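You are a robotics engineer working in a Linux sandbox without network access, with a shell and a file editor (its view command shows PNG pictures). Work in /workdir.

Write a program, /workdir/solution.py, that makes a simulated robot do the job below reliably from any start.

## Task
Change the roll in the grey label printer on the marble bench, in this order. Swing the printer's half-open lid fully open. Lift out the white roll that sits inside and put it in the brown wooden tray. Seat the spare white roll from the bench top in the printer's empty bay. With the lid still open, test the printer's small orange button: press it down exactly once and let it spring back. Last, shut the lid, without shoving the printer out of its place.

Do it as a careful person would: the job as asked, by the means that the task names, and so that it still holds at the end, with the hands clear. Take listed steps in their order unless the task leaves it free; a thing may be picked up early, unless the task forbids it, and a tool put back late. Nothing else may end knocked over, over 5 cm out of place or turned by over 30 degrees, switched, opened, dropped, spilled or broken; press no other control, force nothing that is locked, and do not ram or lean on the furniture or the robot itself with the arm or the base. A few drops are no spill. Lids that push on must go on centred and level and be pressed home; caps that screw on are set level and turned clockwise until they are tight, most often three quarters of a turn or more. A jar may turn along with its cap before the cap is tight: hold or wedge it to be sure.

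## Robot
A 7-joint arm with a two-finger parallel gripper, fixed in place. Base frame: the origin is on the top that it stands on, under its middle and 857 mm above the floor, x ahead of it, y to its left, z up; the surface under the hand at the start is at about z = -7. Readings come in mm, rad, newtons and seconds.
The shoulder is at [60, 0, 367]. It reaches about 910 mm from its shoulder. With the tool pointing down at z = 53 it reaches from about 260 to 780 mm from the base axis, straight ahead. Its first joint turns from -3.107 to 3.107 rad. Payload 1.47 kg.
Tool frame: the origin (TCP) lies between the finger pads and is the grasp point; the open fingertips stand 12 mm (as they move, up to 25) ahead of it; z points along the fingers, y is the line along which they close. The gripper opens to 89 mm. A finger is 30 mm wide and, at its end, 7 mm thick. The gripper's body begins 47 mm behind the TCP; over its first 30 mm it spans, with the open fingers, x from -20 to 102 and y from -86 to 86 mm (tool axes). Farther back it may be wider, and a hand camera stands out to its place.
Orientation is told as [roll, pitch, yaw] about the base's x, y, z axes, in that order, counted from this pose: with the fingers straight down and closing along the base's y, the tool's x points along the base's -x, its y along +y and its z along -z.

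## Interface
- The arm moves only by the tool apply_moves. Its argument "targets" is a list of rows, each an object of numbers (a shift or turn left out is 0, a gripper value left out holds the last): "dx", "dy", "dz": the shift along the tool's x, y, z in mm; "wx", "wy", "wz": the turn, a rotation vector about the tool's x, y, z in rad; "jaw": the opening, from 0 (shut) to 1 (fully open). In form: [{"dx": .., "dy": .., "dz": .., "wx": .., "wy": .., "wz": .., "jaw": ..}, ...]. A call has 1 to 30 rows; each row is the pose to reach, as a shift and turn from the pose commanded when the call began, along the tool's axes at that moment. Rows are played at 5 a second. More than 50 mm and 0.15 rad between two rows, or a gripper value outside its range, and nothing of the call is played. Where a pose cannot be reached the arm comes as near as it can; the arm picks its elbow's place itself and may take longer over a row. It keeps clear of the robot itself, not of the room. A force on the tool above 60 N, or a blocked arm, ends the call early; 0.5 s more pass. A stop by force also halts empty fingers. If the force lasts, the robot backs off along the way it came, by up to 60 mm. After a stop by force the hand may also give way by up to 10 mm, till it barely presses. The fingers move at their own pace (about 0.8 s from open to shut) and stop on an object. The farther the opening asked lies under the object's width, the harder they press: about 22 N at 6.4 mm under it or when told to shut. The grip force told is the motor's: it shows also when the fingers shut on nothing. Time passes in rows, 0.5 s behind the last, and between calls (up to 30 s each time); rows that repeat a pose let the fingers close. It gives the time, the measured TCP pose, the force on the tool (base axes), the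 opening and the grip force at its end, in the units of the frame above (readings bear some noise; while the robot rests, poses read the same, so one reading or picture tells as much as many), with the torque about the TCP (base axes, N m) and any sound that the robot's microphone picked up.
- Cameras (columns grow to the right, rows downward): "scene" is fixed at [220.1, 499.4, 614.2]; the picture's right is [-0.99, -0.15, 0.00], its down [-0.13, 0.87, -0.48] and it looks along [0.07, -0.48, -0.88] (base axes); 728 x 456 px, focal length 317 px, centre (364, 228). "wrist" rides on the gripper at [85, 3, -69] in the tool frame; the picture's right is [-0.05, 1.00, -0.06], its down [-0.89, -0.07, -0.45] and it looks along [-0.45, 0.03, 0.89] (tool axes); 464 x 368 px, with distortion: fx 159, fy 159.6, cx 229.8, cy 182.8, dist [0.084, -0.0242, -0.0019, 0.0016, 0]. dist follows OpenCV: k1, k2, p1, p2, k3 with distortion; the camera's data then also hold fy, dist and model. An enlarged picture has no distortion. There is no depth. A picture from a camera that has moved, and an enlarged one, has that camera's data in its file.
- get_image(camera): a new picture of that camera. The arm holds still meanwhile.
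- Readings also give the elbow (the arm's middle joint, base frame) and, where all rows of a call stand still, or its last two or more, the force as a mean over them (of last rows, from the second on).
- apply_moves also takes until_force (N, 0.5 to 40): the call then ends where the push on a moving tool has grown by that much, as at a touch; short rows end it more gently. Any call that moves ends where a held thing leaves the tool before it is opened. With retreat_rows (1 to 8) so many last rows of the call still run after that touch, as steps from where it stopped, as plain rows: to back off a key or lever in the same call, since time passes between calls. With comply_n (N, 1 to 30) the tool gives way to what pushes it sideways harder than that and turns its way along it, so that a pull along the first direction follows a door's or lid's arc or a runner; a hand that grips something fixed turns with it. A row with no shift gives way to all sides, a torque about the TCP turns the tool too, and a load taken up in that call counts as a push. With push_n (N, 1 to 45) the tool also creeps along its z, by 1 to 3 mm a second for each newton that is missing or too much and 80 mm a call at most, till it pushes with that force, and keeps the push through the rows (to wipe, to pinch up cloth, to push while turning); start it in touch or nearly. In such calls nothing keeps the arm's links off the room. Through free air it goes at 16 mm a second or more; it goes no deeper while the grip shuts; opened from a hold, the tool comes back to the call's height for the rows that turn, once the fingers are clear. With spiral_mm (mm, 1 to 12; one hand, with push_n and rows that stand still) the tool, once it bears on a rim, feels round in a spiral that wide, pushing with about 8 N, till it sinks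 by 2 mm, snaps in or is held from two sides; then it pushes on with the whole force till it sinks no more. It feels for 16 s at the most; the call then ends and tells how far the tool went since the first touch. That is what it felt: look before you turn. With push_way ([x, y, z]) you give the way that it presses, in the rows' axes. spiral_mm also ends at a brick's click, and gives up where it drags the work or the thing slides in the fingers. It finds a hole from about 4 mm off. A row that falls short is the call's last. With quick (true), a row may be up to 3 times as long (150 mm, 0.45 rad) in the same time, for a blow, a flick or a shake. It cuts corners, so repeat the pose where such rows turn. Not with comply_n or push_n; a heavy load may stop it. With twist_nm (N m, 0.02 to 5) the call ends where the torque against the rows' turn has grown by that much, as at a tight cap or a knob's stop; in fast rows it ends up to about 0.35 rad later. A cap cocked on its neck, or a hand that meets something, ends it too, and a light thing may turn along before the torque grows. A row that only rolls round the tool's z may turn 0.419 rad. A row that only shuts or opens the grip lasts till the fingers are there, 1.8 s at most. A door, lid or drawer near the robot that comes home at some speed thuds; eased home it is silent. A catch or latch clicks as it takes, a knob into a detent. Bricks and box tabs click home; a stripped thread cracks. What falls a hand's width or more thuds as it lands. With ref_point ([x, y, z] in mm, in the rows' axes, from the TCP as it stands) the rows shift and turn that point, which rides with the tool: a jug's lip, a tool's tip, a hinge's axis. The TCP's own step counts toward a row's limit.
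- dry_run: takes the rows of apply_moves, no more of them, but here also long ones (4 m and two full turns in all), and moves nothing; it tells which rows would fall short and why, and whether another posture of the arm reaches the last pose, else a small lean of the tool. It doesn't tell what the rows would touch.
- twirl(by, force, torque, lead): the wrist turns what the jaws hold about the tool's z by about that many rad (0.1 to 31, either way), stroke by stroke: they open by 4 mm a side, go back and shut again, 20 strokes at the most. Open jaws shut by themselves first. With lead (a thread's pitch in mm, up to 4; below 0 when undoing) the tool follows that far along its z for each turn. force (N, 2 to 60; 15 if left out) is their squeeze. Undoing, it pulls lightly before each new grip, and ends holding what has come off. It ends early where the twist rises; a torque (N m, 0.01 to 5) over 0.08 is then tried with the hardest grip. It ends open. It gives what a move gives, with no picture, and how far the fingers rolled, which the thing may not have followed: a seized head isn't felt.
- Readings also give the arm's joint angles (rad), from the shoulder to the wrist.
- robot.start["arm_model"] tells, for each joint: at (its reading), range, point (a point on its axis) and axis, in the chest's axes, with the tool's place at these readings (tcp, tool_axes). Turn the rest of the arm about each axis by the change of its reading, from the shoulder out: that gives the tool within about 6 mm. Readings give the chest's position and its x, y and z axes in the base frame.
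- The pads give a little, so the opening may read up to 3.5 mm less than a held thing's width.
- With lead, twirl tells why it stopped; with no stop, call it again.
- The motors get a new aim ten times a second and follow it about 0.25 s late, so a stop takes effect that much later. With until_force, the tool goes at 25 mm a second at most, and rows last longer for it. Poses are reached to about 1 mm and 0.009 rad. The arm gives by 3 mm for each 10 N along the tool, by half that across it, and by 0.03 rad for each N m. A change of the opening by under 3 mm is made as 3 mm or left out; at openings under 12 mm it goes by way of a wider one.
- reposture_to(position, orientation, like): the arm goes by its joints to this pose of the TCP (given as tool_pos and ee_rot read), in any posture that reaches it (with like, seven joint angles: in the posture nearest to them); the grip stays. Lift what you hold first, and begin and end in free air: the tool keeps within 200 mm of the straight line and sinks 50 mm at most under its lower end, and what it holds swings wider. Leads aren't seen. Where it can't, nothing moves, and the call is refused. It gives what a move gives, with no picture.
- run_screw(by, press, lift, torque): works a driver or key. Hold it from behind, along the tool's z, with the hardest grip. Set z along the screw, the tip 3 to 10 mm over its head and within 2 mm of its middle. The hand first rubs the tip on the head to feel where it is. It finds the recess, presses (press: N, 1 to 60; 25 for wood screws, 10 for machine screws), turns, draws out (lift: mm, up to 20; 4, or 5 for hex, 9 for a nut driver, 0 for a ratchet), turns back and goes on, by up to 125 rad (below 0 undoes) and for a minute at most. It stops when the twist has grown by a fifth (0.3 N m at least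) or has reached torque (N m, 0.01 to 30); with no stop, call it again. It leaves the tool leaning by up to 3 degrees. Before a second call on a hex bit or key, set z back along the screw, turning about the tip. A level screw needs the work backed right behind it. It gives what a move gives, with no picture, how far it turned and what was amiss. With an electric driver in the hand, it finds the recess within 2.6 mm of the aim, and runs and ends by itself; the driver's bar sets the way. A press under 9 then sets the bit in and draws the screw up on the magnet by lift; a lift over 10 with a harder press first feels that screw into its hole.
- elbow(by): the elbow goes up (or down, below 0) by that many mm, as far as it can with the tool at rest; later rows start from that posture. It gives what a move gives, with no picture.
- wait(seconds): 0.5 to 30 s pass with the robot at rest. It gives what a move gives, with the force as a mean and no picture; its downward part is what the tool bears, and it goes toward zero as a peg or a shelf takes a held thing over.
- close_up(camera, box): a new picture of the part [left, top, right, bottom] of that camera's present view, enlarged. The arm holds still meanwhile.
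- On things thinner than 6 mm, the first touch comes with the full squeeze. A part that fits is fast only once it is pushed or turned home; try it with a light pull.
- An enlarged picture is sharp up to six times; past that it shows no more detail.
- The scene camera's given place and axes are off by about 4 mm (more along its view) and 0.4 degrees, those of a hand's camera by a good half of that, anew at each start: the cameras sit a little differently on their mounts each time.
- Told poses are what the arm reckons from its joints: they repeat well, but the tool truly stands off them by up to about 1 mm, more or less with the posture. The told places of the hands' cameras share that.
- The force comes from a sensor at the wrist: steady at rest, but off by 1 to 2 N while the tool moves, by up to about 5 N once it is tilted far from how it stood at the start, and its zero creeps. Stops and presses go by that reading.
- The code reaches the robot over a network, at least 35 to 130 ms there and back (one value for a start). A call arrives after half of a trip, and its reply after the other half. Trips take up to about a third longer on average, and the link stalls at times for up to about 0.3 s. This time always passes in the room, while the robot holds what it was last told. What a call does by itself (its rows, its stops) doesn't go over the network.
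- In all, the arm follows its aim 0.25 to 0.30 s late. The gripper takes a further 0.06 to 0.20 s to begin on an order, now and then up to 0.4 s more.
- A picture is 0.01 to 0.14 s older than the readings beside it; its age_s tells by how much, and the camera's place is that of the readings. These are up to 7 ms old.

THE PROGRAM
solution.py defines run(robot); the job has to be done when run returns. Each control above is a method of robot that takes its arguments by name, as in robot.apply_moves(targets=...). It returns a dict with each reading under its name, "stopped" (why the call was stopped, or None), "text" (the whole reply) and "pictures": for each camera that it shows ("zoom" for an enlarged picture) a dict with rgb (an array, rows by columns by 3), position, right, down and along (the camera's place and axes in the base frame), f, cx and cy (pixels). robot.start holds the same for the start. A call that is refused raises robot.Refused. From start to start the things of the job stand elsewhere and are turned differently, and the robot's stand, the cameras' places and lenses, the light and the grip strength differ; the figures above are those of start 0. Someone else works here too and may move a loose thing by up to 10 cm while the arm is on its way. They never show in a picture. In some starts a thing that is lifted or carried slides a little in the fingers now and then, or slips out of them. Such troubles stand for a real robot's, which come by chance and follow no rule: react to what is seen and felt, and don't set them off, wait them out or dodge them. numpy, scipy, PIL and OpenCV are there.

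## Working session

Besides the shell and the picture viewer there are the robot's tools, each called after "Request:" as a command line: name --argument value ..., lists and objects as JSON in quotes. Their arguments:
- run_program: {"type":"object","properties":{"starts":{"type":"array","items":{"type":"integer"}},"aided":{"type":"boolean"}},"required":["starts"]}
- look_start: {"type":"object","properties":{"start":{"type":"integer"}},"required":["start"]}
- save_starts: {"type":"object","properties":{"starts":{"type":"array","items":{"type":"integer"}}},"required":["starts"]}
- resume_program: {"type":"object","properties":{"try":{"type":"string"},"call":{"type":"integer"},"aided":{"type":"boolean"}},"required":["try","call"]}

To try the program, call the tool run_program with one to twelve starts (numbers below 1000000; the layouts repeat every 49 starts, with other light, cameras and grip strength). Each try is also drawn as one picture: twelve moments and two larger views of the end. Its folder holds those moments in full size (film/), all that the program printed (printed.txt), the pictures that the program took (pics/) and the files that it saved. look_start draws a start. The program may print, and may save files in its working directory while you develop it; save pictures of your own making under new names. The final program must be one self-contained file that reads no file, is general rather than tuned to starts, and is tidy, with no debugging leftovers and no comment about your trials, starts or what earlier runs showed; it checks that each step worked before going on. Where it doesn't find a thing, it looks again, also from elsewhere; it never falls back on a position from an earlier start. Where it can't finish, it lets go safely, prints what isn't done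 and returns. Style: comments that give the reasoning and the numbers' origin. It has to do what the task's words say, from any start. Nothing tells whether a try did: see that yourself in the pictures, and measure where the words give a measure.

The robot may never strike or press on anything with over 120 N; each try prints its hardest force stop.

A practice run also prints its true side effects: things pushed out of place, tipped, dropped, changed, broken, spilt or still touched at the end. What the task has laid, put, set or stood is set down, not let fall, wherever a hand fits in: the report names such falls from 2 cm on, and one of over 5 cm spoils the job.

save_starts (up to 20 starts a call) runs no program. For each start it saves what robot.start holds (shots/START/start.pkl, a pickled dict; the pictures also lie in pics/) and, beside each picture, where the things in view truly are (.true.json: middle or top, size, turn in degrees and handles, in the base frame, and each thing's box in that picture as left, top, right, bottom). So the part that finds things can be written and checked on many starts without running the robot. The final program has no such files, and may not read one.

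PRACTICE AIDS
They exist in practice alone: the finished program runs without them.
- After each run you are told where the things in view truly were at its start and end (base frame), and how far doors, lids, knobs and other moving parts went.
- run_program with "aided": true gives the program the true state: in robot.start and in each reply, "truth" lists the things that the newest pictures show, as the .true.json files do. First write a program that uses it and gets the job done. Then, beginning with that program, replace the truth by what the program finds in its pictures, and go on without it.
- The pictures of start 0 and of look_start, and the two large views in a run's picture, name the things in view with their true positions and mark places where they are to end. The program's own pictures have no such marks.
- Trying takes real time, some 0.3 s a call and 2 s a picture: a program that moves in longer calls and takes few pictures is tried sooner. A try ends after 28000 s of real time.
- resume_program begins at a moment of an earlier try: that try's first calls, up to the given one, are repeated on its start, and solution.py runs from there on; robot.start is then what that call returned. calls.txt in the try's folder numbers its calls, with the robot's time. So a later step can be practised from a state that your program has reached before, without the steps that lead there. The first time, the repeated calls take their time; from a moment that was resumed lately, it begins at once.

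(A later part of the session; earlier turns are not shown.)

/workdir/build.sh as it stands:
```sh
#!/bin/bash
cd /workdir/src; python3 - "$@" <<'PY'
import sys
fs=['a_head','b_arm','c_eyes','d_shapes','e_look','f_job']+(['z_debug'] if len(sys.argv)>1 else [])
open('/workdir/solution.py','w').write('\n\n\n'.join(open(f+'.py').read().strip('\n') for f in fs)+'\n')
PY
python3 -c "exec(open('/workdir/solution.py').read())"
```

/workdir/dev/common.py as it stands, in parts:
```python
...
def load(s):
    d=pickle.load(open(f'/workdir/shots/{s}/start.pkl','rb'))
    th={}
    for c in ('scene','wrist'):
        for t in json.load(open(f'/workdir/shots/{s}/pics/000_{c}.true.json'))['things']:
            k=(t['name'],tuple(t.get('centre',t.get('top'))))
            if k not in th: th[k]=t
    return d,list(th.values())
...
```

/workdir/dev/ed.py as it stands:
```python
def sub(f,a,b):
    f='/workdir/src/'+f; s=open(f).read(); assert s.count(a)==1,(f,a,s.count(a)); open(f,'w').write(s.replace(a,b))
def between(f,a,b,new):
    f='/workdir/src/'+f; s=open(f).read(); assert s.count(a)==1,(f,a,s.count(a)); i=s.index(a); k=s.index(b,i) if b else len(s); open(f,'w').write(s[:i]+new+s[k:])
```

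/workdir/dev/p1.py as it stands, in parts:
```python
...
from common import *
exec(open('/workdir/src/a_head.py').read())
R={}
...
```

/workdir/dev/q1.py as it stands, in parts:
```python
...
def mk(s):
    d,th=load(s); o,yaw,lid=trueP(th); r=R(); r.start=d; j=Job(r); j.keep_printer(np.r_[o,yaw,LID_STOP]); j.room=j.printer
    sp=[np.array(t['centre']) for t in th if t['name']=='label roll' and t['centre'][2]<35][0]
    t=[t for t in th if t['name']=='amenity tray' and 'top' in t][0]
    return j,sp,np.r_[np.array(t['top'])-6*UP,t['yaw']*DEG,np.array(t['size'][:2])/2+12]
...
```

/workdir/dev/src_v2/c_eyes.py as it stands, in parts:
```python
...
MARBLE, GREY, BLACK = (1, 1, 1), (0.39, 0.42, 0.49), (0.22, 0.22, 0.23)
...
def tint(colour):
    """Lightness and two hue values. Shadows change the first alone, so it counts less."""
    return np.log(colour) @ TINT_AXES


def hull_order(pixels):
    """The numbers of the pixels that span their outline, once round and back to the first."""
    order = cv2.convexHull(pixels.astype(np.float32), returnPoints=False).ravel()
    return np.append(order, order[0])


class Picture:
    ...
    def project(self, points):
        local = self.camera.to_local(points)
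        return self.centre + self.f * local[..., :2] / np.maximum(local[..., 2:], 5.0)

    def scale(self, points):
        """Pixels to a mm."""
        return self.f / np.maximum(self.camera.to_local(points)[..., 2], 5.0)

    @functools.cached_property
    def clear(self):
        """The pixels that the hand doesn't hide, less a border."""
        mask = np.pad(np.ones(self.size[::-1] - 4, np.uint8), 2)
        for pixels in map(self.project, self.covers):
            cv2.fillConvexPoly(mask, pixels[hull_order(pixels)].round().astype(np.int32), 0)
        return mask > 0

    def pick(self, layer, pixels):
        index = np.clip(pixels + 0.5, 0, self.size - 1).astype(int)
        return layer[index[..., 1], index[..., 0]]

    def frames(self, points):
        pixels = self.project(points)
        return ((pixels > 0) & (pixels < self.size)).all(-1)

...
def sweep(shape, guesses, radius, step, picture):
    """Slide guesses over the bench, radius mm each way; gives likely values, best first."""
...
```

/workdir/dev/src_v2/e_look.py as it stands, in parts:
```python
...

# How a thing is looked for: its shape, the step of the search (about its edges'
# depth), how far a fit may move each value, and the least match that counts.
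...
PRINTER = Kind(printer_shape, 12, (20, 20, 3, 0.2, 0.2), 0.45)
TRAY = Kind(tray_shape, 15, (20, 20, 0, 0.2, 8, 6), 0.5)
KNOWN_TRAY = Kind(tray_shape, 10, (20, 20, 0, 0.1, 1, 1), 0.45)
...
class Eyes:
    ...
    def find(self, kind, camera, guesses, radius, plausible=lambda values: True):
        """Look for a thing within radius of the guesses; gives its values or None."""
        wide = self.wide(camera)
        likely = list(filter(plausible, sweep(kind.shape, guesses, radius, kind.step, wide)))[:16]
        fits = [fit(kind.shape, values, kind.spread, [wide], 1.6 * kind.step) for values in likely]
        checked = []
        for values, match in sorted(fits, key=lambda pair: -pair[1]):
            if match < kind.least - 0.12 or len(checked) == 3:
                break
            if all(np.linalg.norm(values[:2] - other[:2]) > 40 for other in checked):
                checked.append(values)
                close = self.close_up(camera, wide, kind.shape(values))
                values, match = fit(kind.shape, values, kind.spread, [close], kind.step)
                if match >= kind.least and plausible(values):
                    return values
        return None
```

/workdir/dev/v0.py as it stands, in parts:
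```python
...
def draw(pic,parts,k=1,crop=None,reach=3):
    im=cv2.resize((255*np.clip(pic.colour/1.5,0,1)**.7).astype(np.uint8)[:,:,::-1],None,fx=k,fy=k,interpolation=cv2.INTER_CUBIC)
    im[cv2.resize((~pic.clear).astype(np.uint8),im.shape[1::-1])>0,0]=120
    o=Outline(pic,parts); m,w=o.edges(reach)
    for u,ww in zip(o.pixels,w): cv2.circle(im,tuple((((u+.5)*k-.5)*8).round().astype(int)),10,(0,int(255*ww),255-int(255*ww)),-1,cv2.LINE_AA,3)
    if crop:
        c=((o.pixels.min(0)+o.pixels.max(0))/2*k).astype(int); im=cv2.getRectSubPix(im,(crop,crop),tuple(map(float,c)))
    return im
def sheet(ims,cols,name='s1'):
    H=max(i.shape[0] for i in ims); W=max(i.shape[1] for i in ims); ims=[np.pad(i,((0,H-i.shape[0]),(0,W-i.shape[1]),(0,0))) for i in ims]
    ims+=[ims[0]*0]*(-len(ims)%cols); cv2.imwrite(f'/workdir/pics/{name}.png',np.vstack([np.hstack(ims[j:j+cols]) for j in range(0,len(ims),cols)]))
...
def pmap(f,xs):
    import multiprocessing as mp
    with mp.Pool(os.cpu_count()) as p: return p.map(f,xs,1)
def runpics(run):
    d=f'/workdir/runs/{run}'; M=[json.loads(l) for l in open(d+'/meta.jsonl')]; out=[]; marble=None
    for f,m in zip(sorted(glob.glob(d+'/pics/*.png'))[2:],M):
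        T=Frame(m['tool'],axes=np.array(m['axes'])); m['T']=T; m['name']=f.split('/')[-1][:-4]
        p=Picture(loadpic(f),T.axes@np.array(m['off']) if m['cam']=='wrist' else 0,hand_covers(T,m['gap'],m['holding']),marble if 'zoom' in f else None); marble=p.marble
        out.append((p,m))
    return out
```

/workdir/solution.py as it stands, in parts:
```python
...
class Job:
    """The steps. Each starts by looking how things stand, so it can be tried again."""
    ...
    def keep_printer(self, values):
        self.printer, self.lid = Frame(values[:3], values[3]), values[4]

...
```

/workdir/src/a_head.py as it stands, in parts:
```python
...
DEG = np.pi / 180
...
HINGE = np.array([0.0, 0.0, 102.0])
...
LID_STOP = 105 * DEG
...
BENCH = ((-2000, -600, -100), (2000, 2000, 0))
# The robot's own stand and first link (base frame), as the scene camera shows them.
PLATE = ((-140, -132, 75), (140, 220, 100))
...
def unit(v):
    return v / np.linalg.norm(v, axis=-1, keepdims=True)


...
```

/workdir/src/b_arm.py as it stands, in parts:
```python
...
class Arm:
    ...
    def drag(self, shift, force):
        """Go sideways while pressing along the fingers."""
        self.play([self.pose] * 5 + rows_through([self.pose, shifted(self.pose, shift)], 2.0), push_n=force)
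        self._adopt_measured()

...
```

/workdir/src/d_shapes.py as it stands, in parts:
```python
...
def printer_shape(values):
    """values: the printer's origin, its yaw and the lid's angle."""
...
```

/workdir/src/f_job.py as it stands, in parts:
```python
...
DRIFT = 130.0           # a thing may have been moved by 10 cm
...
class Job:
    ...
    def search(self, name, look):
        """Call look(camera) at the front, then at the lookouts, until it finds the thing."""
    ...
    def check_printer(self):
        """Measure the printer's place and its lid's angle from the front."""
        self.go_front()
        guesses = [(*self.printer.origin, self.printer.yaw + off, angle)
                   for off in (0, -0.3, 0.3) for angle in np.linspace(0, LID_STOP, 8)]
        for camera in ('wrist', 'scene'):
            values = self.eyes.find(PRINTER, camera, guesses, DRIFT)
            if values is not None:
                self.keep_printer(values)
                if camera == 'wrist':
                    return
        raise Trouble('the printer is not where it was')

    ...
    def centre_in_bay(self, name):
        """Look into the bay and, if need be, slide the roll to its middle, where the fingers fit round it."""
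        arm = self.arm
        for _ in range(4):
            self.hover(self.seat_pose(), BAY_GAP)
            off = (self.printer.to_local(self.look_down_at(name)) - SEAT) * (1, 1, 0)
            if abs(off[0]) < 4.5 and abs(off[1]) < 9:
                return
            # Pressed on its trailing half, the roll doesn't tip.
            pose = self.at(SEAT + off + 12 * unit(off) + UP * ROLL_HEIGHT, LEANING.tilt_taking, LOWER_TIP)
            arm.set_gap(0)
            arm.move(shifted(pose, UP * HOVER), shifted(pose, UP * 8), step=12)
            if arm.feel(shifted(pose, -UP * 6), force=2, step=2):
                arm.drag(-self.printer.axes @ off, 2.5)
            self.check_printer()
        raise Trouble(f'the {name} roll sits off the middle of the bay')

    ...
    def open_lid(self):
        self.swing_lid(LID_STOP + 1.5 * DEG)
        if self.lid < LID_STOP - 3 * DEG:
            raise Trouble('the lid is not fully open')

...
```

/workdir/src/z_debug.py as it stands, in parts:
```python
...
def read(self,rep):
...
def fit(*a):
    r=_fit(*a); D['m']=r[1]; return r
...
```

```bash
cd /workdir/dev && cat > v6.py <<'E'
from q1 import *
np.set_printoptions(precision=2, suppress=True, linewidth=200)
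def one(run):
    out=[]; P=runpics(run)
    for (p,m),(z,mz) in zip(P,P[1:]):
        if m['tag']=='printer_shape' and 'zoom' not in m['name'] and 'zoom' in mz['name']:
            l=[t for t in m['truth'] if t['name']=='label printer lid']
            if not l: continue
            l=l[0]; o=np.array(l['pivot'])-HINGE; yaw=np.arctan2(l['axis'][1],l['axis'][0])
            g=[(*o,yaw+off,a) for off in (0,-.3,.3) for a in np.linspace(0,LID_STOP,8)]
            fits=sorted([fit(printer_shape,v,PRINTER.spread,[p],19) for v in sweep(printer_shape,g,DRIFT,12,p)[:16]],key=lambda x:-x[1])
            c=[]
            for v,x in fits:
                if all(abs(v[4]-w[4])>.12 for w in c): c.append(v)
            fits=sorted([fit(printer_shape,v,PRINTER.spread,[z],12) for v in c[:4]],key=lambda x:-x[1])
            wrong=[(round(v[4]/DEG),round(x,2)) for v,x in fits if abs(v[4]/DEG-l['now'])>5]
            if wrong and wrong[0][1]>fits[0][1]-.12: out.append('%s %s true %.0f best %.0f %.2f wrong %s'%(run,m['name'],l['now'],fits[0][0][4]/DEG,fits[0][1],' '.join('%d:%.2f'%w for w in wrong[:1])))
    return out
for o in pmap(one,sys.argv[1:]): print('\n'.join(o))
E
python3 v6.py 013_start{22,27,34,6,8} 015_start{16,34} 011_start19
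```

```text
013_start22 002_scene true 38 best 34 0.88 wrong -21:0.88
013_start22 015_wrist true 38 best 38 0.82 wrong -11:0.77
013_start22 040_wrist true 105 best 104 0.80 wrong -10:0.70
013_start22 146_wrist true 105 best 104 0.79 wrong -7:0.69
013_start22 165_wrist true 105 best 104 0.81 wrong -7:0.71
013_start22 193_wrist true 105 best 104 0.80 wrong -7:0.70
013_start22 206_wrist true 55 best 55 0.80 wrong 102:0.77
013_start27 037_wrist true 105 best 104 0.79 wrong 55:0.67
013_start27 166_wrist true 105 best 104 0.79 wrong 55:0.67
013_start27 207_wrist true 55 best 55 0.82 wrong 100:0.74
013_start34 002_scene true 52 best 52 0.77 wrong 16:0.71
013_start34 013_wrist true 52 best 97 0.84 wrong 97:0.84
013_start34 036_wrist true 105 best 104 0.82 wrong 51:0.72
013_start34 120_wrist true 105 best 103 0.83 wrong 58:0.75
013_start34 140_wrist true 105 best 104 0.82 wrong -7:0.71
013_start34 168_wrist true 105 best 104 0.83 wrong 51:0.72
013_start34 181_wrist true 56 best 56 0.82 wrong 105:0.76
013_start6 002_scene true 53 best 53 0.92 wrong -4:0.86
013_start6 015_wrist true 53 best 53 0.78 wrong 93:0.76
013_start6 038_wrist true 105 best 105 0.77 wrong -15:0.70
013_start6 119_wrist true 105 best 105 0.78 wrong -7:0.67
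013_start6 139_wrist true 105 best 105 0.79 wrong -7:0.71
013_start6 167_wrist true 105 best 104 0.77 wrong -7:0.69
013_start6 180_wrist true 54 best 55 0.78 wrong 96:0.75
013_start8 002_scene true 53 best 53 0.93 wrong -2:0.83
013_start8 015_wrist true 53 best 53 0.90 wrong 95:0.84
013_start8 212_wrist true 105 best 104 0.90 wrong 90:0.82
013_start8 225_wrist true 54 best 54 0.91 wrong 95:0.84
015_start16 002_scene true 38 best -16 0.75 wrong -16:0.75
015_start16 013_wrist true 38 best 38 0.95 wrong -14:0.84
015_start16 040_wrist true 105 best 104 0.89 wrong 63:0.78
015_start34 002_scene true 52 best 52 0.77 wrong 16:0.71
015_start34 014_wrist true 52 best 53 0.83 wrong 97:0.83
015_start34 040_wrist true 104 best 103 0.82 wrong -8:0.71
015_start34 124_wrist true 104 best 103 0.83 wrong -7:0.72
015_start34 144_wrist true 104 best 103 0.84 wrong -16:0.74
015_start34 160_wrist true 104 best 102 0.83 wrong -7:0.71
015_start34 185_wrist true 36 best 36 0.76 wrong -7:0.70
011_start19 002_scene true 42 best 43 0.91 wrong 2:0.85
011_start19 039_wrist true 105 best 104 0.87 wrong -12:0.76
011_start19 208_wrist true 105 best 104 0.87 wrong -9:0.76
011_start19 220_wrist true 55 best 55 0.87 wrong 105:0.79
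```

```bash
cd /workdir/dev && cat > v7.py <<'E'
from q1 import *
ims=[]
for run,names in (('015_start34',('014','040','185','217')),('013_start22',('015','040','206','002')),('015_start16',('002','013')),('013_start6',('015','038'))):
  for p,m in runpics(run):
    if m['name'][:3] in names:
        l=[t for t in m['truth'] if t['name']=='label printer lid'][0]; o=np.array(l['pivot'])-HINGE; yaw=np.arctan2(l['axis'][1],l['axis'][0])
        ims.append(draw(p,printer_shape((*o,yaw,l['now']*DEG)),2,330))
sheet(ims,4)
E
python3 v7.py
```

```text
(no output)
```

View /workdir/pics/s1.png

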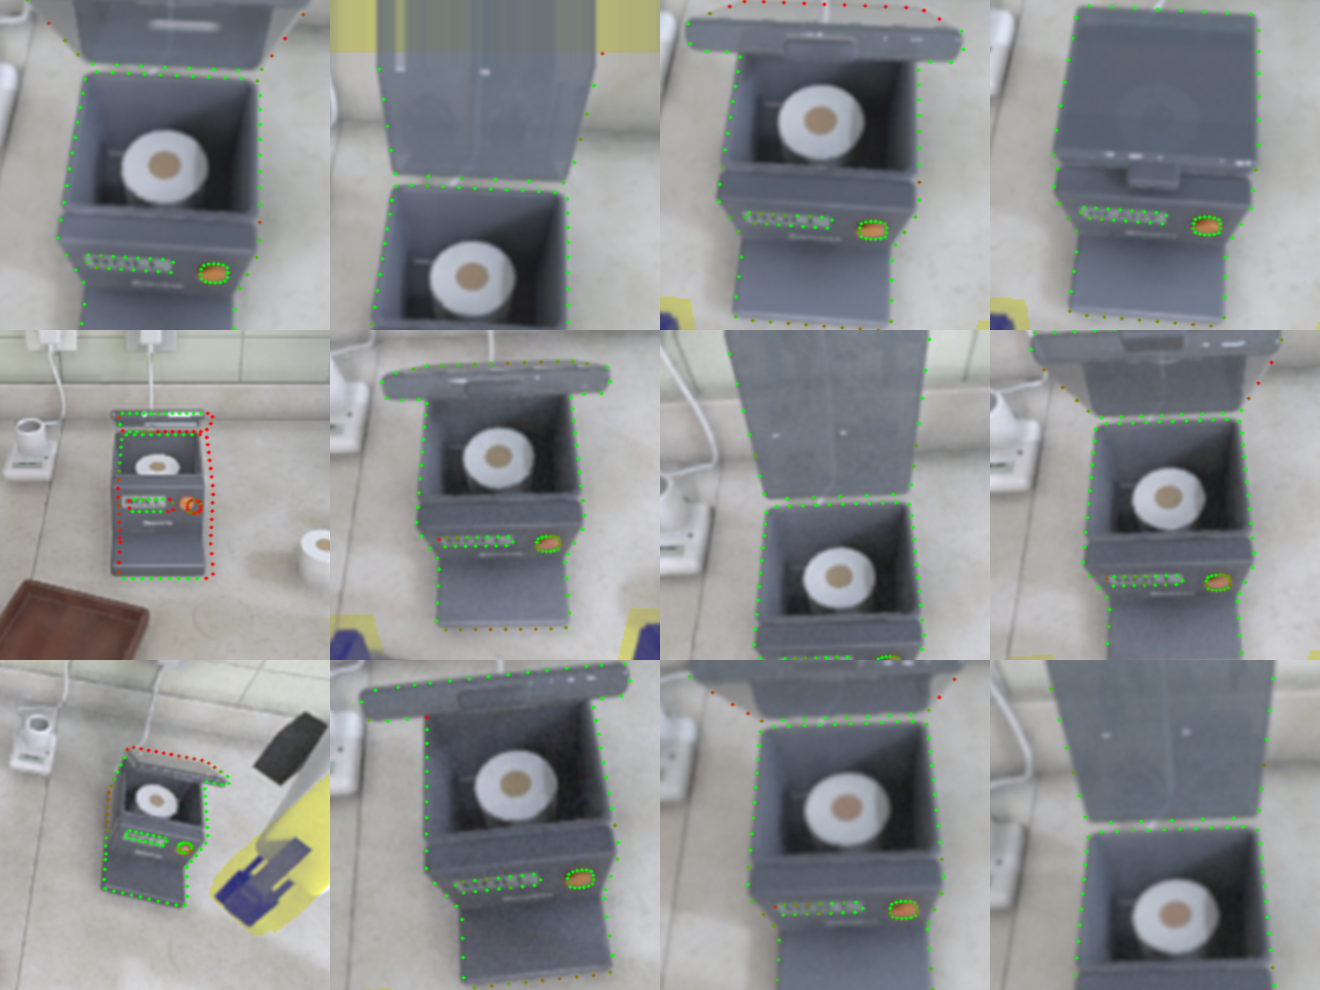

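```bash
cd /workdir/dev && python3 - <<'E'
from ed import *
sub('c_eyes.py','''    @functools.cached_property
    def clear(self):
        """The pixels that the hand doesn't hide, less a border."""
        mask = np.pad(np.ones(self.size[::-1] - 4, np.uint8), 2)
        for pixels in map(self.project, self.covers):
            cv2.fillConvexPoly(mask, pixels[hull_order(pixels)].round().astype(np.int32), 0)
        return mask > 0
''','''    def silhouette(self, point_sets):
        mask = np.zeros(self.size[::-1], np.uint8)
        for pixels in map(self.project, point_sets):
            cv2.fillConvexPoly(mask, pixels[hull_order(pixels)].round().astype(np.int32), 1)
        return mask > 0

    @functools.cached_property
    def clear(self):
        """The pixels that the hand doesn't hide, less a border."""
        return np.pad(~self.silhouette(self.covers)[2:-2, 2:-2], 2)
''')
between('e_look.py','# How a thing is looked for','TRAY = Kind','''def choose_lid_angle(values, picture):
    """Set the lid where the printer covers most grey and least of anything else.

    The lid is smoky, so its edges alone are too faint to tell far-apart angles.
    """
    light, *hue = np.moveaxis(picture.tint - tint(GREY), 2, 0)
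    grey = np.clip(np.minimum(0.45 - light, 0.7 - np.hypot(*hue)) / 0.2, -1, 1) * picture.clear
    tries = [np.r_[values[:4], angle] for angle in np.linspace(0, LID_STOP, 36)]
    return max(tries, key=lambda v: grey[picture.silhouette(part.points for part in printer_shape(v))].sum())


# How a thing is looked for: its shape, the step of the search (about its edges' depth),
# how far a fit may move each value, the least match that counts, and a last correction
# before the close-up.
Kind = collections.namedtuple('Kind', 'shape step spread least correct', defaults=[lambda values, picture: values])
PRINTER = Kind(printer_shape, 12, (20, 20, 3, 0.2, 0.2), 0.45, choose_lid_angle)
''')
sub('e_look.py','''                checked.append(values)
''','''                checked.append(values)
                values = kind.correct(values, wide)
''')
sub('f_job.py','''        guesses = [(*self.printer.origin, self.printer.yaw + off, angle)
                   for off in (0, -0.3, 0.3) for angle in np.linspace(0, LID_STOP, 8)]''','''        guesses = [(*self.printer.origin, self.printer.yaw + off, angle)
                   for off in (0, -0.3, 0.3) for angle in np.linspace(0, LID_STOP, 5)]''')
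sub('f_job.py','self.lid < LID_STOP - 3 * DEG','self.lid < LID_STOP - 4 * DEG')
sub('a_head.py','''# The robot's own stand''','''CLUTTER_HEIGHT = 88.0  # the small bottles are the tallest loose things near the printer
# The robot's own stand''')
E
cat > v6.py <<'E'
from q1 import *
np.set_printoptions(precision=2, suppress=True, linewidth=200)
def one(run):
    out=[]; P=runpics(run)
    for (p,m),(z,mz) in zip(P,P[1:]):
        if m['tag']=='printer_shape' and 'zoom' not in m['name'] and 'zoom' in mz['name']:
            l=[t for t in m['truth'] if t['name']=='label printer lid']
            if not l: continue
            l=l[0]; o=np.array(l['pivot'])-HINGE; yaw=np.arctan2(l['axis'][1],l['axis'][0])
            g=[(*o,yaw+off,a) for off in (0,-.3,.3) for a in np.linspace(0,LID_STOP,5)]
            fits=sorted([fit(printer_shape,v,PRINTER.spread,[p],19) for v in sweep(printer_shape,g,DRIFT,12,p)[:16]],key=lambda x:-x[1])
            v=choose_lid_angle(fits[0][0],p); w,x=fit(printer_shape,v,PRINTER.spread,[z],12)
            out.append('%s%.0f>%.0f>%.1f'%(m['name'][4],l['now'],v[4]/DEG,w[4]/DEG-l['now']))
    return run+' '+' '.join(out)
for o in pmap(one,sys.argv[1:]): print(o)
E
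python3 v6.py 013_start{22,27,34,6,8} 015_start{16,34} 011_start{19,22} 009_start32; cd ..; bash build.sh debug
```

```text
013_start22 s38>39>0.0 w38>39>-0.4 w105>105>-0.9 w105>105>-0.8 w105>105>-1.0 w105>105>-0.9 w55>54>-0.0 w-0>0>0.7
013_start27 s45>45>-0.5 w45>45>0.3 w105>105>-0.9 w105>105>-0.7 w105>105>-0.9 w105>105>-0.9 w55>54>0.3 w-0>0>1.3
013_start34 s52>51>-0.4 w52>54>0.9 w105>105>-1.1 w105>105>-0.8 w105>105>-1.0 w105>105>-0.9 w56>57>0.1 w-0>0>0.8
013_start6 s53>54>0.0 w53>54>0.2 w105>105>-0.5 w105>105>-0.3 w105>105>-0.4 w105>105>-0.3 w54>54>0.1 w-0>0>0.7
013_start8 s53>54>0.3 w53>54>-0.1 w105>105>-1.3 w105>105>-1.0 w105>105>-1.1 w105>105>-1.3 w54>54>-0.1 w-0>0>1.0
015_start16 s38>39>-0.2 w38>36>-0.5 w105>105>-0.9
015_start34 s52>51>-0.4 w52>54>0.9 w104>105>-0.8 w104>105>-0.9 w104>105>-1.0 w104>105>-0.8 w36>36>-0.3 w-0>0>0.8
011_start19 s42>42>0.5 w42>42>0.2 w105>105>-0.7 w105>105>-0.7 w105>105>-0.8 w105>105>-0.7 w55>54>0.1 w-0>0>1.0
011_start22 s38>39>0.0 w38>39>-0.4 w105>105>-0.9 w105>105>-0.9 w105>105>-1.0 w105>105>-0.9
009_start32 s53>51>0.5 w53>54>-0.1 w104>105>-1.1
```

```bash
cd /workdir/dev && cat > harness.py <<'E'
# usage: harness.py START 'python body using job'
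import sys,subprocess
from q1 import *
s=int(sys.argv[1]); d,th=load(s%49); j,sp,tr=mk(s%49)
subprocess.run(['bash','/workdir/build.sh','debug'])
open('/workdir/solution.py','a').write(f'''
def run(robot):
    robot.start['arm_model']={json.loads(json.dumps(d['arm_model'],default=lambda a:a.tolist()))!r}
    job=Job(robot); arm=job.arm; job.keep_printer(np.array({np.r_[j.printer.origin,j.printer.yaw,LID_STOP].tolist()})); job.room=job.printer; job.found=True
    job.tray=np.array({tr.tolist()}); job.rolls['spare']=np.array({sp.tolist()})
'''+''.join('    '+l+'\n' for l in sys.argv[2].split('\n')))
E
python3 harness.py 16 "job.eyes.mount_error=np.array([-2.7,.9,5.8]); job.rolls['old']=np.array([594,557,28.])
print(job.attempt(job.seat_spare) and job.attempt(job.press_button) and job.attempt(job.shut_lid))"
```

```text
(no output)
```

Request:
resume_program --try "015_start16" --call 98 --aided true

```text
start 16: the program ran to its end; ended at 297 s after 149 calls; force stops 0; side effects: none; picture: runs/019_start16/film.png
truly, at the start (base frame, mm): label printer lid middle [584.0, 51.0, 139.0], turned to 38.2 degrees (shut 0.0, open 105.0); label roll middle [575.0, 62.0, 48.0], turned -141.0 degrees; amenity tray top [594.0, 555.0, 3.0], turned -76.0 degrees; label roll middle [217.0, 197.0, 22.0], turned -2.0 degrees; print button middle [498.0, 101.0, 72.0], slid to -0.0 (shut 0.0, open 3.0)
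truly, at the end (base frame, mm): label printer lid middle [575.0, 65.0, 105.0], turned to -0.0 degrees (shut 0.0, open 105.0); label roll middle [594.0, 557.0, 28.0], turned -77.0 degrees; amenity tray top [594.0, 555.0, 3.0], turned -76.0 degrees; print button middle [500.0, 104.0, 72.0], slid to -0.0 (shut 0.0, open 3.0); label printer middle [551.0, 96.0, 47.0], turned -142.0 degrees; label printer cord middle [684.0, -45.0, 44.0]; mini shampoo bottle middle [308.0, -122.0, 37.0], turned -138.0 degrees; toothbrush charger middle [795.0, 100.0, 27.0], turned -141.0 degrees; label printer plug middle [738.0, -125.0, 167.0], turned -141.0 degrees; spares drawer middle [285.0, 248.0, -182.0], slid to 0.0 (shut 0.0, open 336.0); steriliser box start button middle [847.0, 282.0, 31.0], slid to -0.0 (shut 0.0, open 3.0); wrapped jasmine soap middle [178.0, -67.0, 7.0], turned -105.0 degrees; amenity tray middle [594.0, 555.0, 9.0], turned -76.0 degrees; toothbrush charger plug middle [863.0, -25.0, 167.0], turned -141.0 degrees
truly, parts that move: label printer lid turns from 0 (shut) to 105 (open) degrees: 38.2 at the start, -0 to 104.7 on the way, -0 at the end; print button slides from 0 (shut) to 3 (open) mm: -0 at the start, -0 to 3 on the way, -0 at the end; spares drawer slides from 0 (shut) to 336 (open) mm: 0 at the start, 0 to 0 on the way, 0 at the end; steriliser box lid turns from 0 (shut) to 105 (open) degrees: -0 at the start, -0 to -0 on the way, -0 at the end; battery drawer slides from 0 (shut) to 336 (open) mm: 0 at the start, 0 to 0 on the way, 0 at the end; steriliser box start button slides from 0 (shut) to 3 (open) mm: -0 at the start, -0 to -0 on the way, -0 at the end
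True
```

```bash
cd /workdir; cut -c1-180 runs/019_start16/log.txt; grep -n "" runs/013_start16/calls.txt | sed -n 48,66p; sed -n 18,30p runs/013_start16/log.txt | cut -c1-150
```

```text
116.2    tr roll [594. 557.  28.] 0; tray [594. 555.   3.] 0; roll [160. 186.  22.] 0; gap 88.9
116.2    pr [  0.    0.    0.    0.  104.7] gap 88.9 [-0.1  2.6  1.1]
116.2 STEP seat_spare 
120.5 find standing_roll scene [161.9 188.8  22.1] m 0.81 err [1.9 2.8 0.1] 3s
124.2    posture [ 1.2  0.3 -0.4  2.3 -0.9  0.9  2.4] [ 1.6  0.4 -0.9  2.3 -0.8  0.8  2.3]
128.8    over [array([193.2, 189.7,  49.3,   1.7, -20. ]), array([163.2, 188.8,  49.3,   1.7, -20. ])] [ 2.3 -0.6 -1.8  2.8 -0.7  0.6  1.2]
131.1 find standing_roll wrist [160.3 185.7  21.1] m 0.87 err [ 0.3 -0.3 -0.9] 3s
135.7    feel False [-0.   0.2 -0.2] [ 0.3  0.2 -0.9] 104.7
137.3    tr held [ 8. -0. 26.] 0; gap 60.1
145.8    posture [ 1.6  0.4 -0.8  2.3 -0.8  0.8  2.3] [ 1.2  0.3 -0.5  2.3 -0.9  0.9  2.4]
155.6    over [array([385.2, 234.3,  49.2, -24. , -20. ])] [ 0.8  0.4 -0.3  2.3  0.6  0.8  0.5]
158.9    feel True [-0.3  0.1  9.9] [ 0.5 -0.6 -0.4] 104.7
160.1    tr roll [383. 235.  22.] 0; gap 78.0
169.3 find standing_roll scene [383.2 238.4  21.9] m 0.89 err [ 0.2  3.4 -0.1] 3s
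174.7    over [array([379.8, 241.6,  54.6, -43.6,  33. ]), array([379.8, 241.6,  54.6, -43.6,  33. ])] [ 1.2  0.4 -0.4  2.4 -0.9  0.6  2.4]
177.0 find standing_roll wrist [384.1 234.3  22.1] m 0.81 err [ 1.1 -0.7  0.1] 2s
180.2    feel False [0.3 0.1 0.9] [-0.9  1.1  1.3] 104.7
181.8    tr held [-15.  -0.  30.] 0; gap 60.1
190.3 find printer wrist [612.2  19.3  -2.8   0.7   1.8] m 0.87 err [  1.1  -0.5   0.2  -0.2  -0.6 104.7] 4s
196.7    feel True [ 0.4  0.  10.9] [-1.2  1.7  1.1] 104.7
197.9    tr roll [577.  64.  48.] 0; gap 69.8
202.8 find standing_roll wrist [577.2  63.   48.1] m 0.97 err [ 0.2 -1.   0.1] 3s
202.8 STEP press_button 
209.4 find printer wrist [612.4  19.1  -2.9   0.7   1.8] m 0.88 err [  1.2  -0.8   0.1  -0.2  -0.8 104.7] 3s
218.9    feel False [0.4 0.1 0.1] [ 0.   0.1 -0.3] 104.7
220.5    >> ['heard: click']
220.5    pinch 28.9 [ 0.4 -0.1  0.2] [3.0]
226.9 STEP shut_lid 
233.3 find printer wrist [611.5  19.1  -2.8   0.7   1.8] m 0.88 err [  1.3  -0.9   0.2   0.   -0.9 104.7] 3s
240.3    feel False [-0.4  0.2  0.1] [-1.8  2.3  1.5] 104.7
244.4    pr [ 0.5  2.2  0.  -0.4 71.2] gap 30.0 [-1.3  4.4  2. ]
251.0    feel False [-0.8  0.1 -0.5] [-1.8  2.3  1.2] 71.2
255.0    pr [-0.1  1.4  0.  -0.8 36.9] gap 30.0 [0.2 5.1 1.8]
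263.7 find printer wrist [611.2  21.1  -1.7   0.7   0.6] m 0.86 err [ 1.6  0.1  1.3 -0.  -0.5 36.8] 3s
271.4    pr [-0.1  1.4  0.  -0.8  5.4] gap 0.0 [0.2 1.2 2.1]
271.4    feel False [-0.4 -0.2  0.2] [-0.6  1.1  2.1] 5.4
274.4    nudge [-0.1  2.   1.9] [  1.4 100.3 151.7] 4.5 [-0.0]
275.2    pr [-0.1  1.4  0.  -0.8  3.8] gap 0.0 [0.1 1.6 1.9]
276.3    nudge [-0.2  2.   2. ] [  1.6 100.5 150.1] 3.6 [-0.0]
278.2    nudge [-0.2  2.   2.1] [  1.6 100.7 148.7] 2.8 [-0.0]
279.0    pr [-0.1  1.4  0.  -0.8  2.4] gap 0.0 [-0.6  2.1  3.6]
280.1    nudge [-0.6  2.   3.8] [  1.8  99.9 148. ] 2.4 [-0.0]
281.9    nudge [-1.6  2.3  6.5] [  1.8 100.1 147.5] 2.1 [-0.0]
283.8    nudge [-2.5  2.7  8.9] [  1.8 100.1 147. ] 1.9 [-0.0]
285.7    nudge [-3.3  3.1 11.3] [  2.2 100.2 146.3] 1.6 [-0.0]
286.5    >> ['heard: click']
286.5    pr [ 0.6  0.8  0.  -0.8  0.1] gap 0.0 [-1.1  2.8  8.9]
287.6    nudge [-1.4  2.9  9.1] [  1.4 100.9 143.8] 0.1 [-0.0]
289.5    nudge [-2.9  3.4 13.2] [  1.4 100.9 143.6] -0.0 [-0.0]
294.0    posture [ 1.4  0.4 -0.7  2.3 -0.8  0.9  2.3] [ 1.2  0.3 -0.5  2.3 -0.9  1.   2.4]
296.7 find printer wrist [611.7  20.4  -3.1   0.7   0. ] m 0.92 err [ 0.8 -0.1 -0.1 -0.1  1.  -0. ] 3s
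48:48 53.2 s apply_moves
49:49 54.3 s wait
50:50 54.4 s get_image
51:51 54.5 s close_up
52:52 55.6 s wait
53:53 57.2 s apply_moves
54:54 58.6 s apply_moves
55:55 59.7 s wait
56:56 59.8 s get_image
57:57 59.9 s close_up
58:58 61.0 s wait
59:59 62.0 s apply_moves
60:60 64.0 s apply_moves
61:61 65.7 s apply_moves
62:62 67.0 s apply_moves
63:63 68.0 s apply_moves
64:64 69.7 s apply_moves
65:65 70.5 s apply_moves
66:66 71.5 s wait
 67.0    >> ['stopped in row 5: the held thing left the tool; the commanded pose is now the measured one']
 67.0    tr roll [569.  60.  48.] 0; gap 27.7
 67.0 TROUBLE stopped in row 5: the held thing left the tool; the commanded pose is now the measured one [ -1.2  60.8 156.8]
 67.0 STEP remove_roll 
 73.5 find tray scene [590.5 556.6  -2.7   1.8 125.9  90.4] m 0.83 err [array([-3.5,  1.6])] 4s
 77.6 find standing_roll scene [568.   64.5  47.1] m 0.90 err [-1.   4.5 -0.9] 2s
 82.9 find standing_roll wrist [569.9  59.2  46.6] m 0.94 err [ 0.9 -0.8 -1.4] 2s
 84.9    feel True [-0.6  0.  28.8] [-1.7  1.6  2. ] 105.0
 84.9 TROUBLE the fingers met something on their way down to the roll [ -7.4  62.2 110.9]
 84.9 STEP remove_roll 
 91.9 find tray scene [590.5 556.7  -2.7   1.8 125.9  90.4] m 0.83 err [array([-3.5,  1.7])] 4s
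 95.9 find standing_roll scene [568.1  64.4  47. ] m 0.90 err [-0.9  5.4 -1. ] 2s
101.2 find standing_roll wrist [570.   59.2  46.9] m 0.93 err [ 1.   0.2 -1.1] 2s
```

```bash
cd /workdir/dev; python3 harness.py 16 "job.eyes.mount_error=np.array([-2.7,.9,5.8])
print(job.attempt(job.remove_roll,2))"
```

```text
(no output)
```

Request:
resume_program --try "013_start16" --call 62 --aided true

```text
start 16: the program ran to its end; ended at 150 s after 74 calls; force stops 0; side effects: none; picture: runs/020_start16/film.png
truly, at the start (base frame, mm): label printer lid middle [584.0, 51.0, 139.0], turned to 38.2 degrees (shut 0.0, open 105.0); label roll middle [575.0, 62.0, 48.0], turned -141.0 degrees; amenity tray top [594.0, 555.0, 3.0], turned -76.0 degrees; label roll middle [217.0, 197.0, 22.0], turned -2.0 degrees; print button middle [498.0, 101.0, 72.0], slid to -0.0 (shut 0.0, open 3.0)
truly, at the end (base frame, mm): label printer lid middle [623.0, 2.0, 153.0], turned to 105.0 degrees (shut 0.0, open 105.0); label roll middle [593.0, 556.0, 28.0], turned -78.0 degrees; amenity tray top [594.0, 555.0, 3.0], turned -76.0 degrees; label roll middle [217.0, 197.0, 22.0], turned -2.0 degrees; amenity tray middle [594.0, 555.0, 9.0], turned -76.0 degrees; toothbrush middle [785.0, 462.0, 5.0], turned -140.0 degrees; toothbrush middle [813.0, 427.0, 5.0], turned -142.0 degrees; battery drawer middle [706.0, 586.0, -182.0], slid to 0.0 (shut 0.0, open 336.0); comb middle [844.0, 360.0, -1.0], turned -142.0 degrees; citric cleaner bottle cap middle [941.0, 477.0, 118.0], turned -141.0 degrees; citric cleaner bottle middle [941.0, 477.0, 59.0], turned -141.0 degrees; bangle middle [951.0, 569.0, 2.0], turned -141.0 degrees; tooth mug middle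 [910.0, 780.0, 45.0], turned -141.0 degrees; brooch middle [1007.0, 499.0, 4.0], turned -121.0 degrees
truly, parts that move: label printer lid turns from 0 (shut) to 105 (open) degrees: 38.2 at the start, 38.2 to 105 on the way, 105 at the end; print button slides from 0 (shut) to 3 (open) mm: -0 at the start, -0 to -0 on the way, -0 at the end; spares drawer slides from 0 (shut) to 336 (open) mm: 0 at the start, 0 to 0 on the way, 0 at the end; steriliser box lid turns from 0 (shut) to 105 (open) degrees: -0 at the start, -0 to -0 on the way, -0 at the end; steriliser box start button slides from 0 (shut) to 3 (open) mm: -0 at the start, -0 to -0 on the way, -0 at the end; battery drawer slides from 0 (shut) to 336 (open) mm: 0 at the start, 0 to 0 on the way, 0 at the end
True
```

```bash
cd /workdir; cut -c1-280 runs/020_start16/log.txt
```

```text
 67.0    >> ['stopped in row 5: the held thing left the tool; the commanded pose is now the measured one']
 67.0    tr roll [569.  60.  48.] 0; tray [594. 555.   3.] 0; roll [217. 197.  22.] 0; gap 27.7
 67.0    pr [  0.   0.   0.   0. 105.] gap 27.7 [0.1 2.  0.9]
 67.0 STEP remove_roll 
 73.5 find tray scene [590.6 556.6  -3.    1.8 125.9  90.4] m 0.82 err [array([-3.4,  1.6])] 4s
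 77.6 find standing_roll scene [568.   64.7  47.4] m 0.91 err [-1.   4.7 -0.6] 2s
 84.4 find standing_roll wrist [569.8  59.   47.5] m 0.96 err [ 0.8 -1.  -0.5] 2s
 89.5    feel True [0.2 0.2 5.6] [-0.9  1.4  1.5] 105.0
 98.6 find printer wrist [611.   19.   -2.6   0.7   1.8] m 0.89 err [  1.4   0.2   0.4  -0.2  -0.9 105. ] 3s
103.9 find standing_roll wrist [571.1  59.4  47.7] m 0.97 err [ 1.1 -0.6 -0.3] 2s
109.0    feel True [-0.6  0.3  5.3] [-0.9  1.3  1.4] 105.0
111.2    tr roll [573.  61.  48.] 0; gap 0.0
118.0 find printer wrist [611.2  18.8  -2.7   0.7   1.8] m 0.89 err [  1.4  -0.1   0.3  -0.2  -0.8 105. ] 3s
123.5 find standing_roll wrist [573.6  60.9  47.7] m 0.97 err [ 0.6 -0.1 -0.3] 2s
126.5    feel False [ 0.3 -0.5 -0.3] [-1.1  1.3  1. ] 105.0
128.2    tr held [-15.   0.  30.] 0; gap 60.1
138.2    over [array([586. , 556.1,  60.8,   6.4,  33. ])] [ 0.9  1.1 -0.   1.1 -0.7  0.6  1.3]
140.5 find tray wrist [594.9 555.8  -3.    1.8 125.1  89.6] m 0.63 err [array([0.9, 0.8])] 3s
143.8    feel True [ 0.2  0.7 11.4] [0.2 0.3 0.7] 105.0
145.0    tr roll [593. 556.  28.] 0; gap 77.6
149.5 find standing_roll wrist [593.7 555.6  27.7] m 0.92 err [ 0.7 -0.4 -0.3] 2s
```

```bash
cd /workdir/dev && python3 - <<'E'
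from ed import *
sub('f_job.py','arm.drag(-self.printer.axes @ off, 2.5)','arm.drag(-self.printer.axes @ (off + 3 * unit(off)), 2.5)  # 3 mm go into the arm\'s give')
E
cd ..; bash build.sh debug; cat > dev/rep.sh <<'E'
#!/bin/bash
# compact report of a batch
for d in /workdir/runs/$1_*; do echo "== $(basename $d)"; grep -E "TROUBLE|DEVIATES|>>|None" $d/log.txt | grep -v "heard: click'\]$" | grep -v "^.*feel\|nudge" | cut -c1-170; python3 - $d <<'P'
import sys,re
L=open(sys.argv[1]+'/log.txt').read().split('\n'); m={}
for l in L:
    x=re.search(r'find (\w+) (\w+) \[.*m (\S+)',l)
    if x: k=x[1][0]+x[2][0]; m[k]=min(m.get(k,1),float(x[3]))
pr=[[float(v) for v in re.search(r'\[(.*?)\]',l)[1].split()] for l in L if '   pr ' in l]
print('   ',m,'printer max',[max(abs(p[i]) for p in pr) for i in (0,1,3,4)] if pr else '','pinch',[l.split()[2] for l in L if 'pinch' in l],'nudges',sum('nudge' in l for l in L))
P
done
E
chmod +x dev/rep.sh
```

```text
(no output)
```

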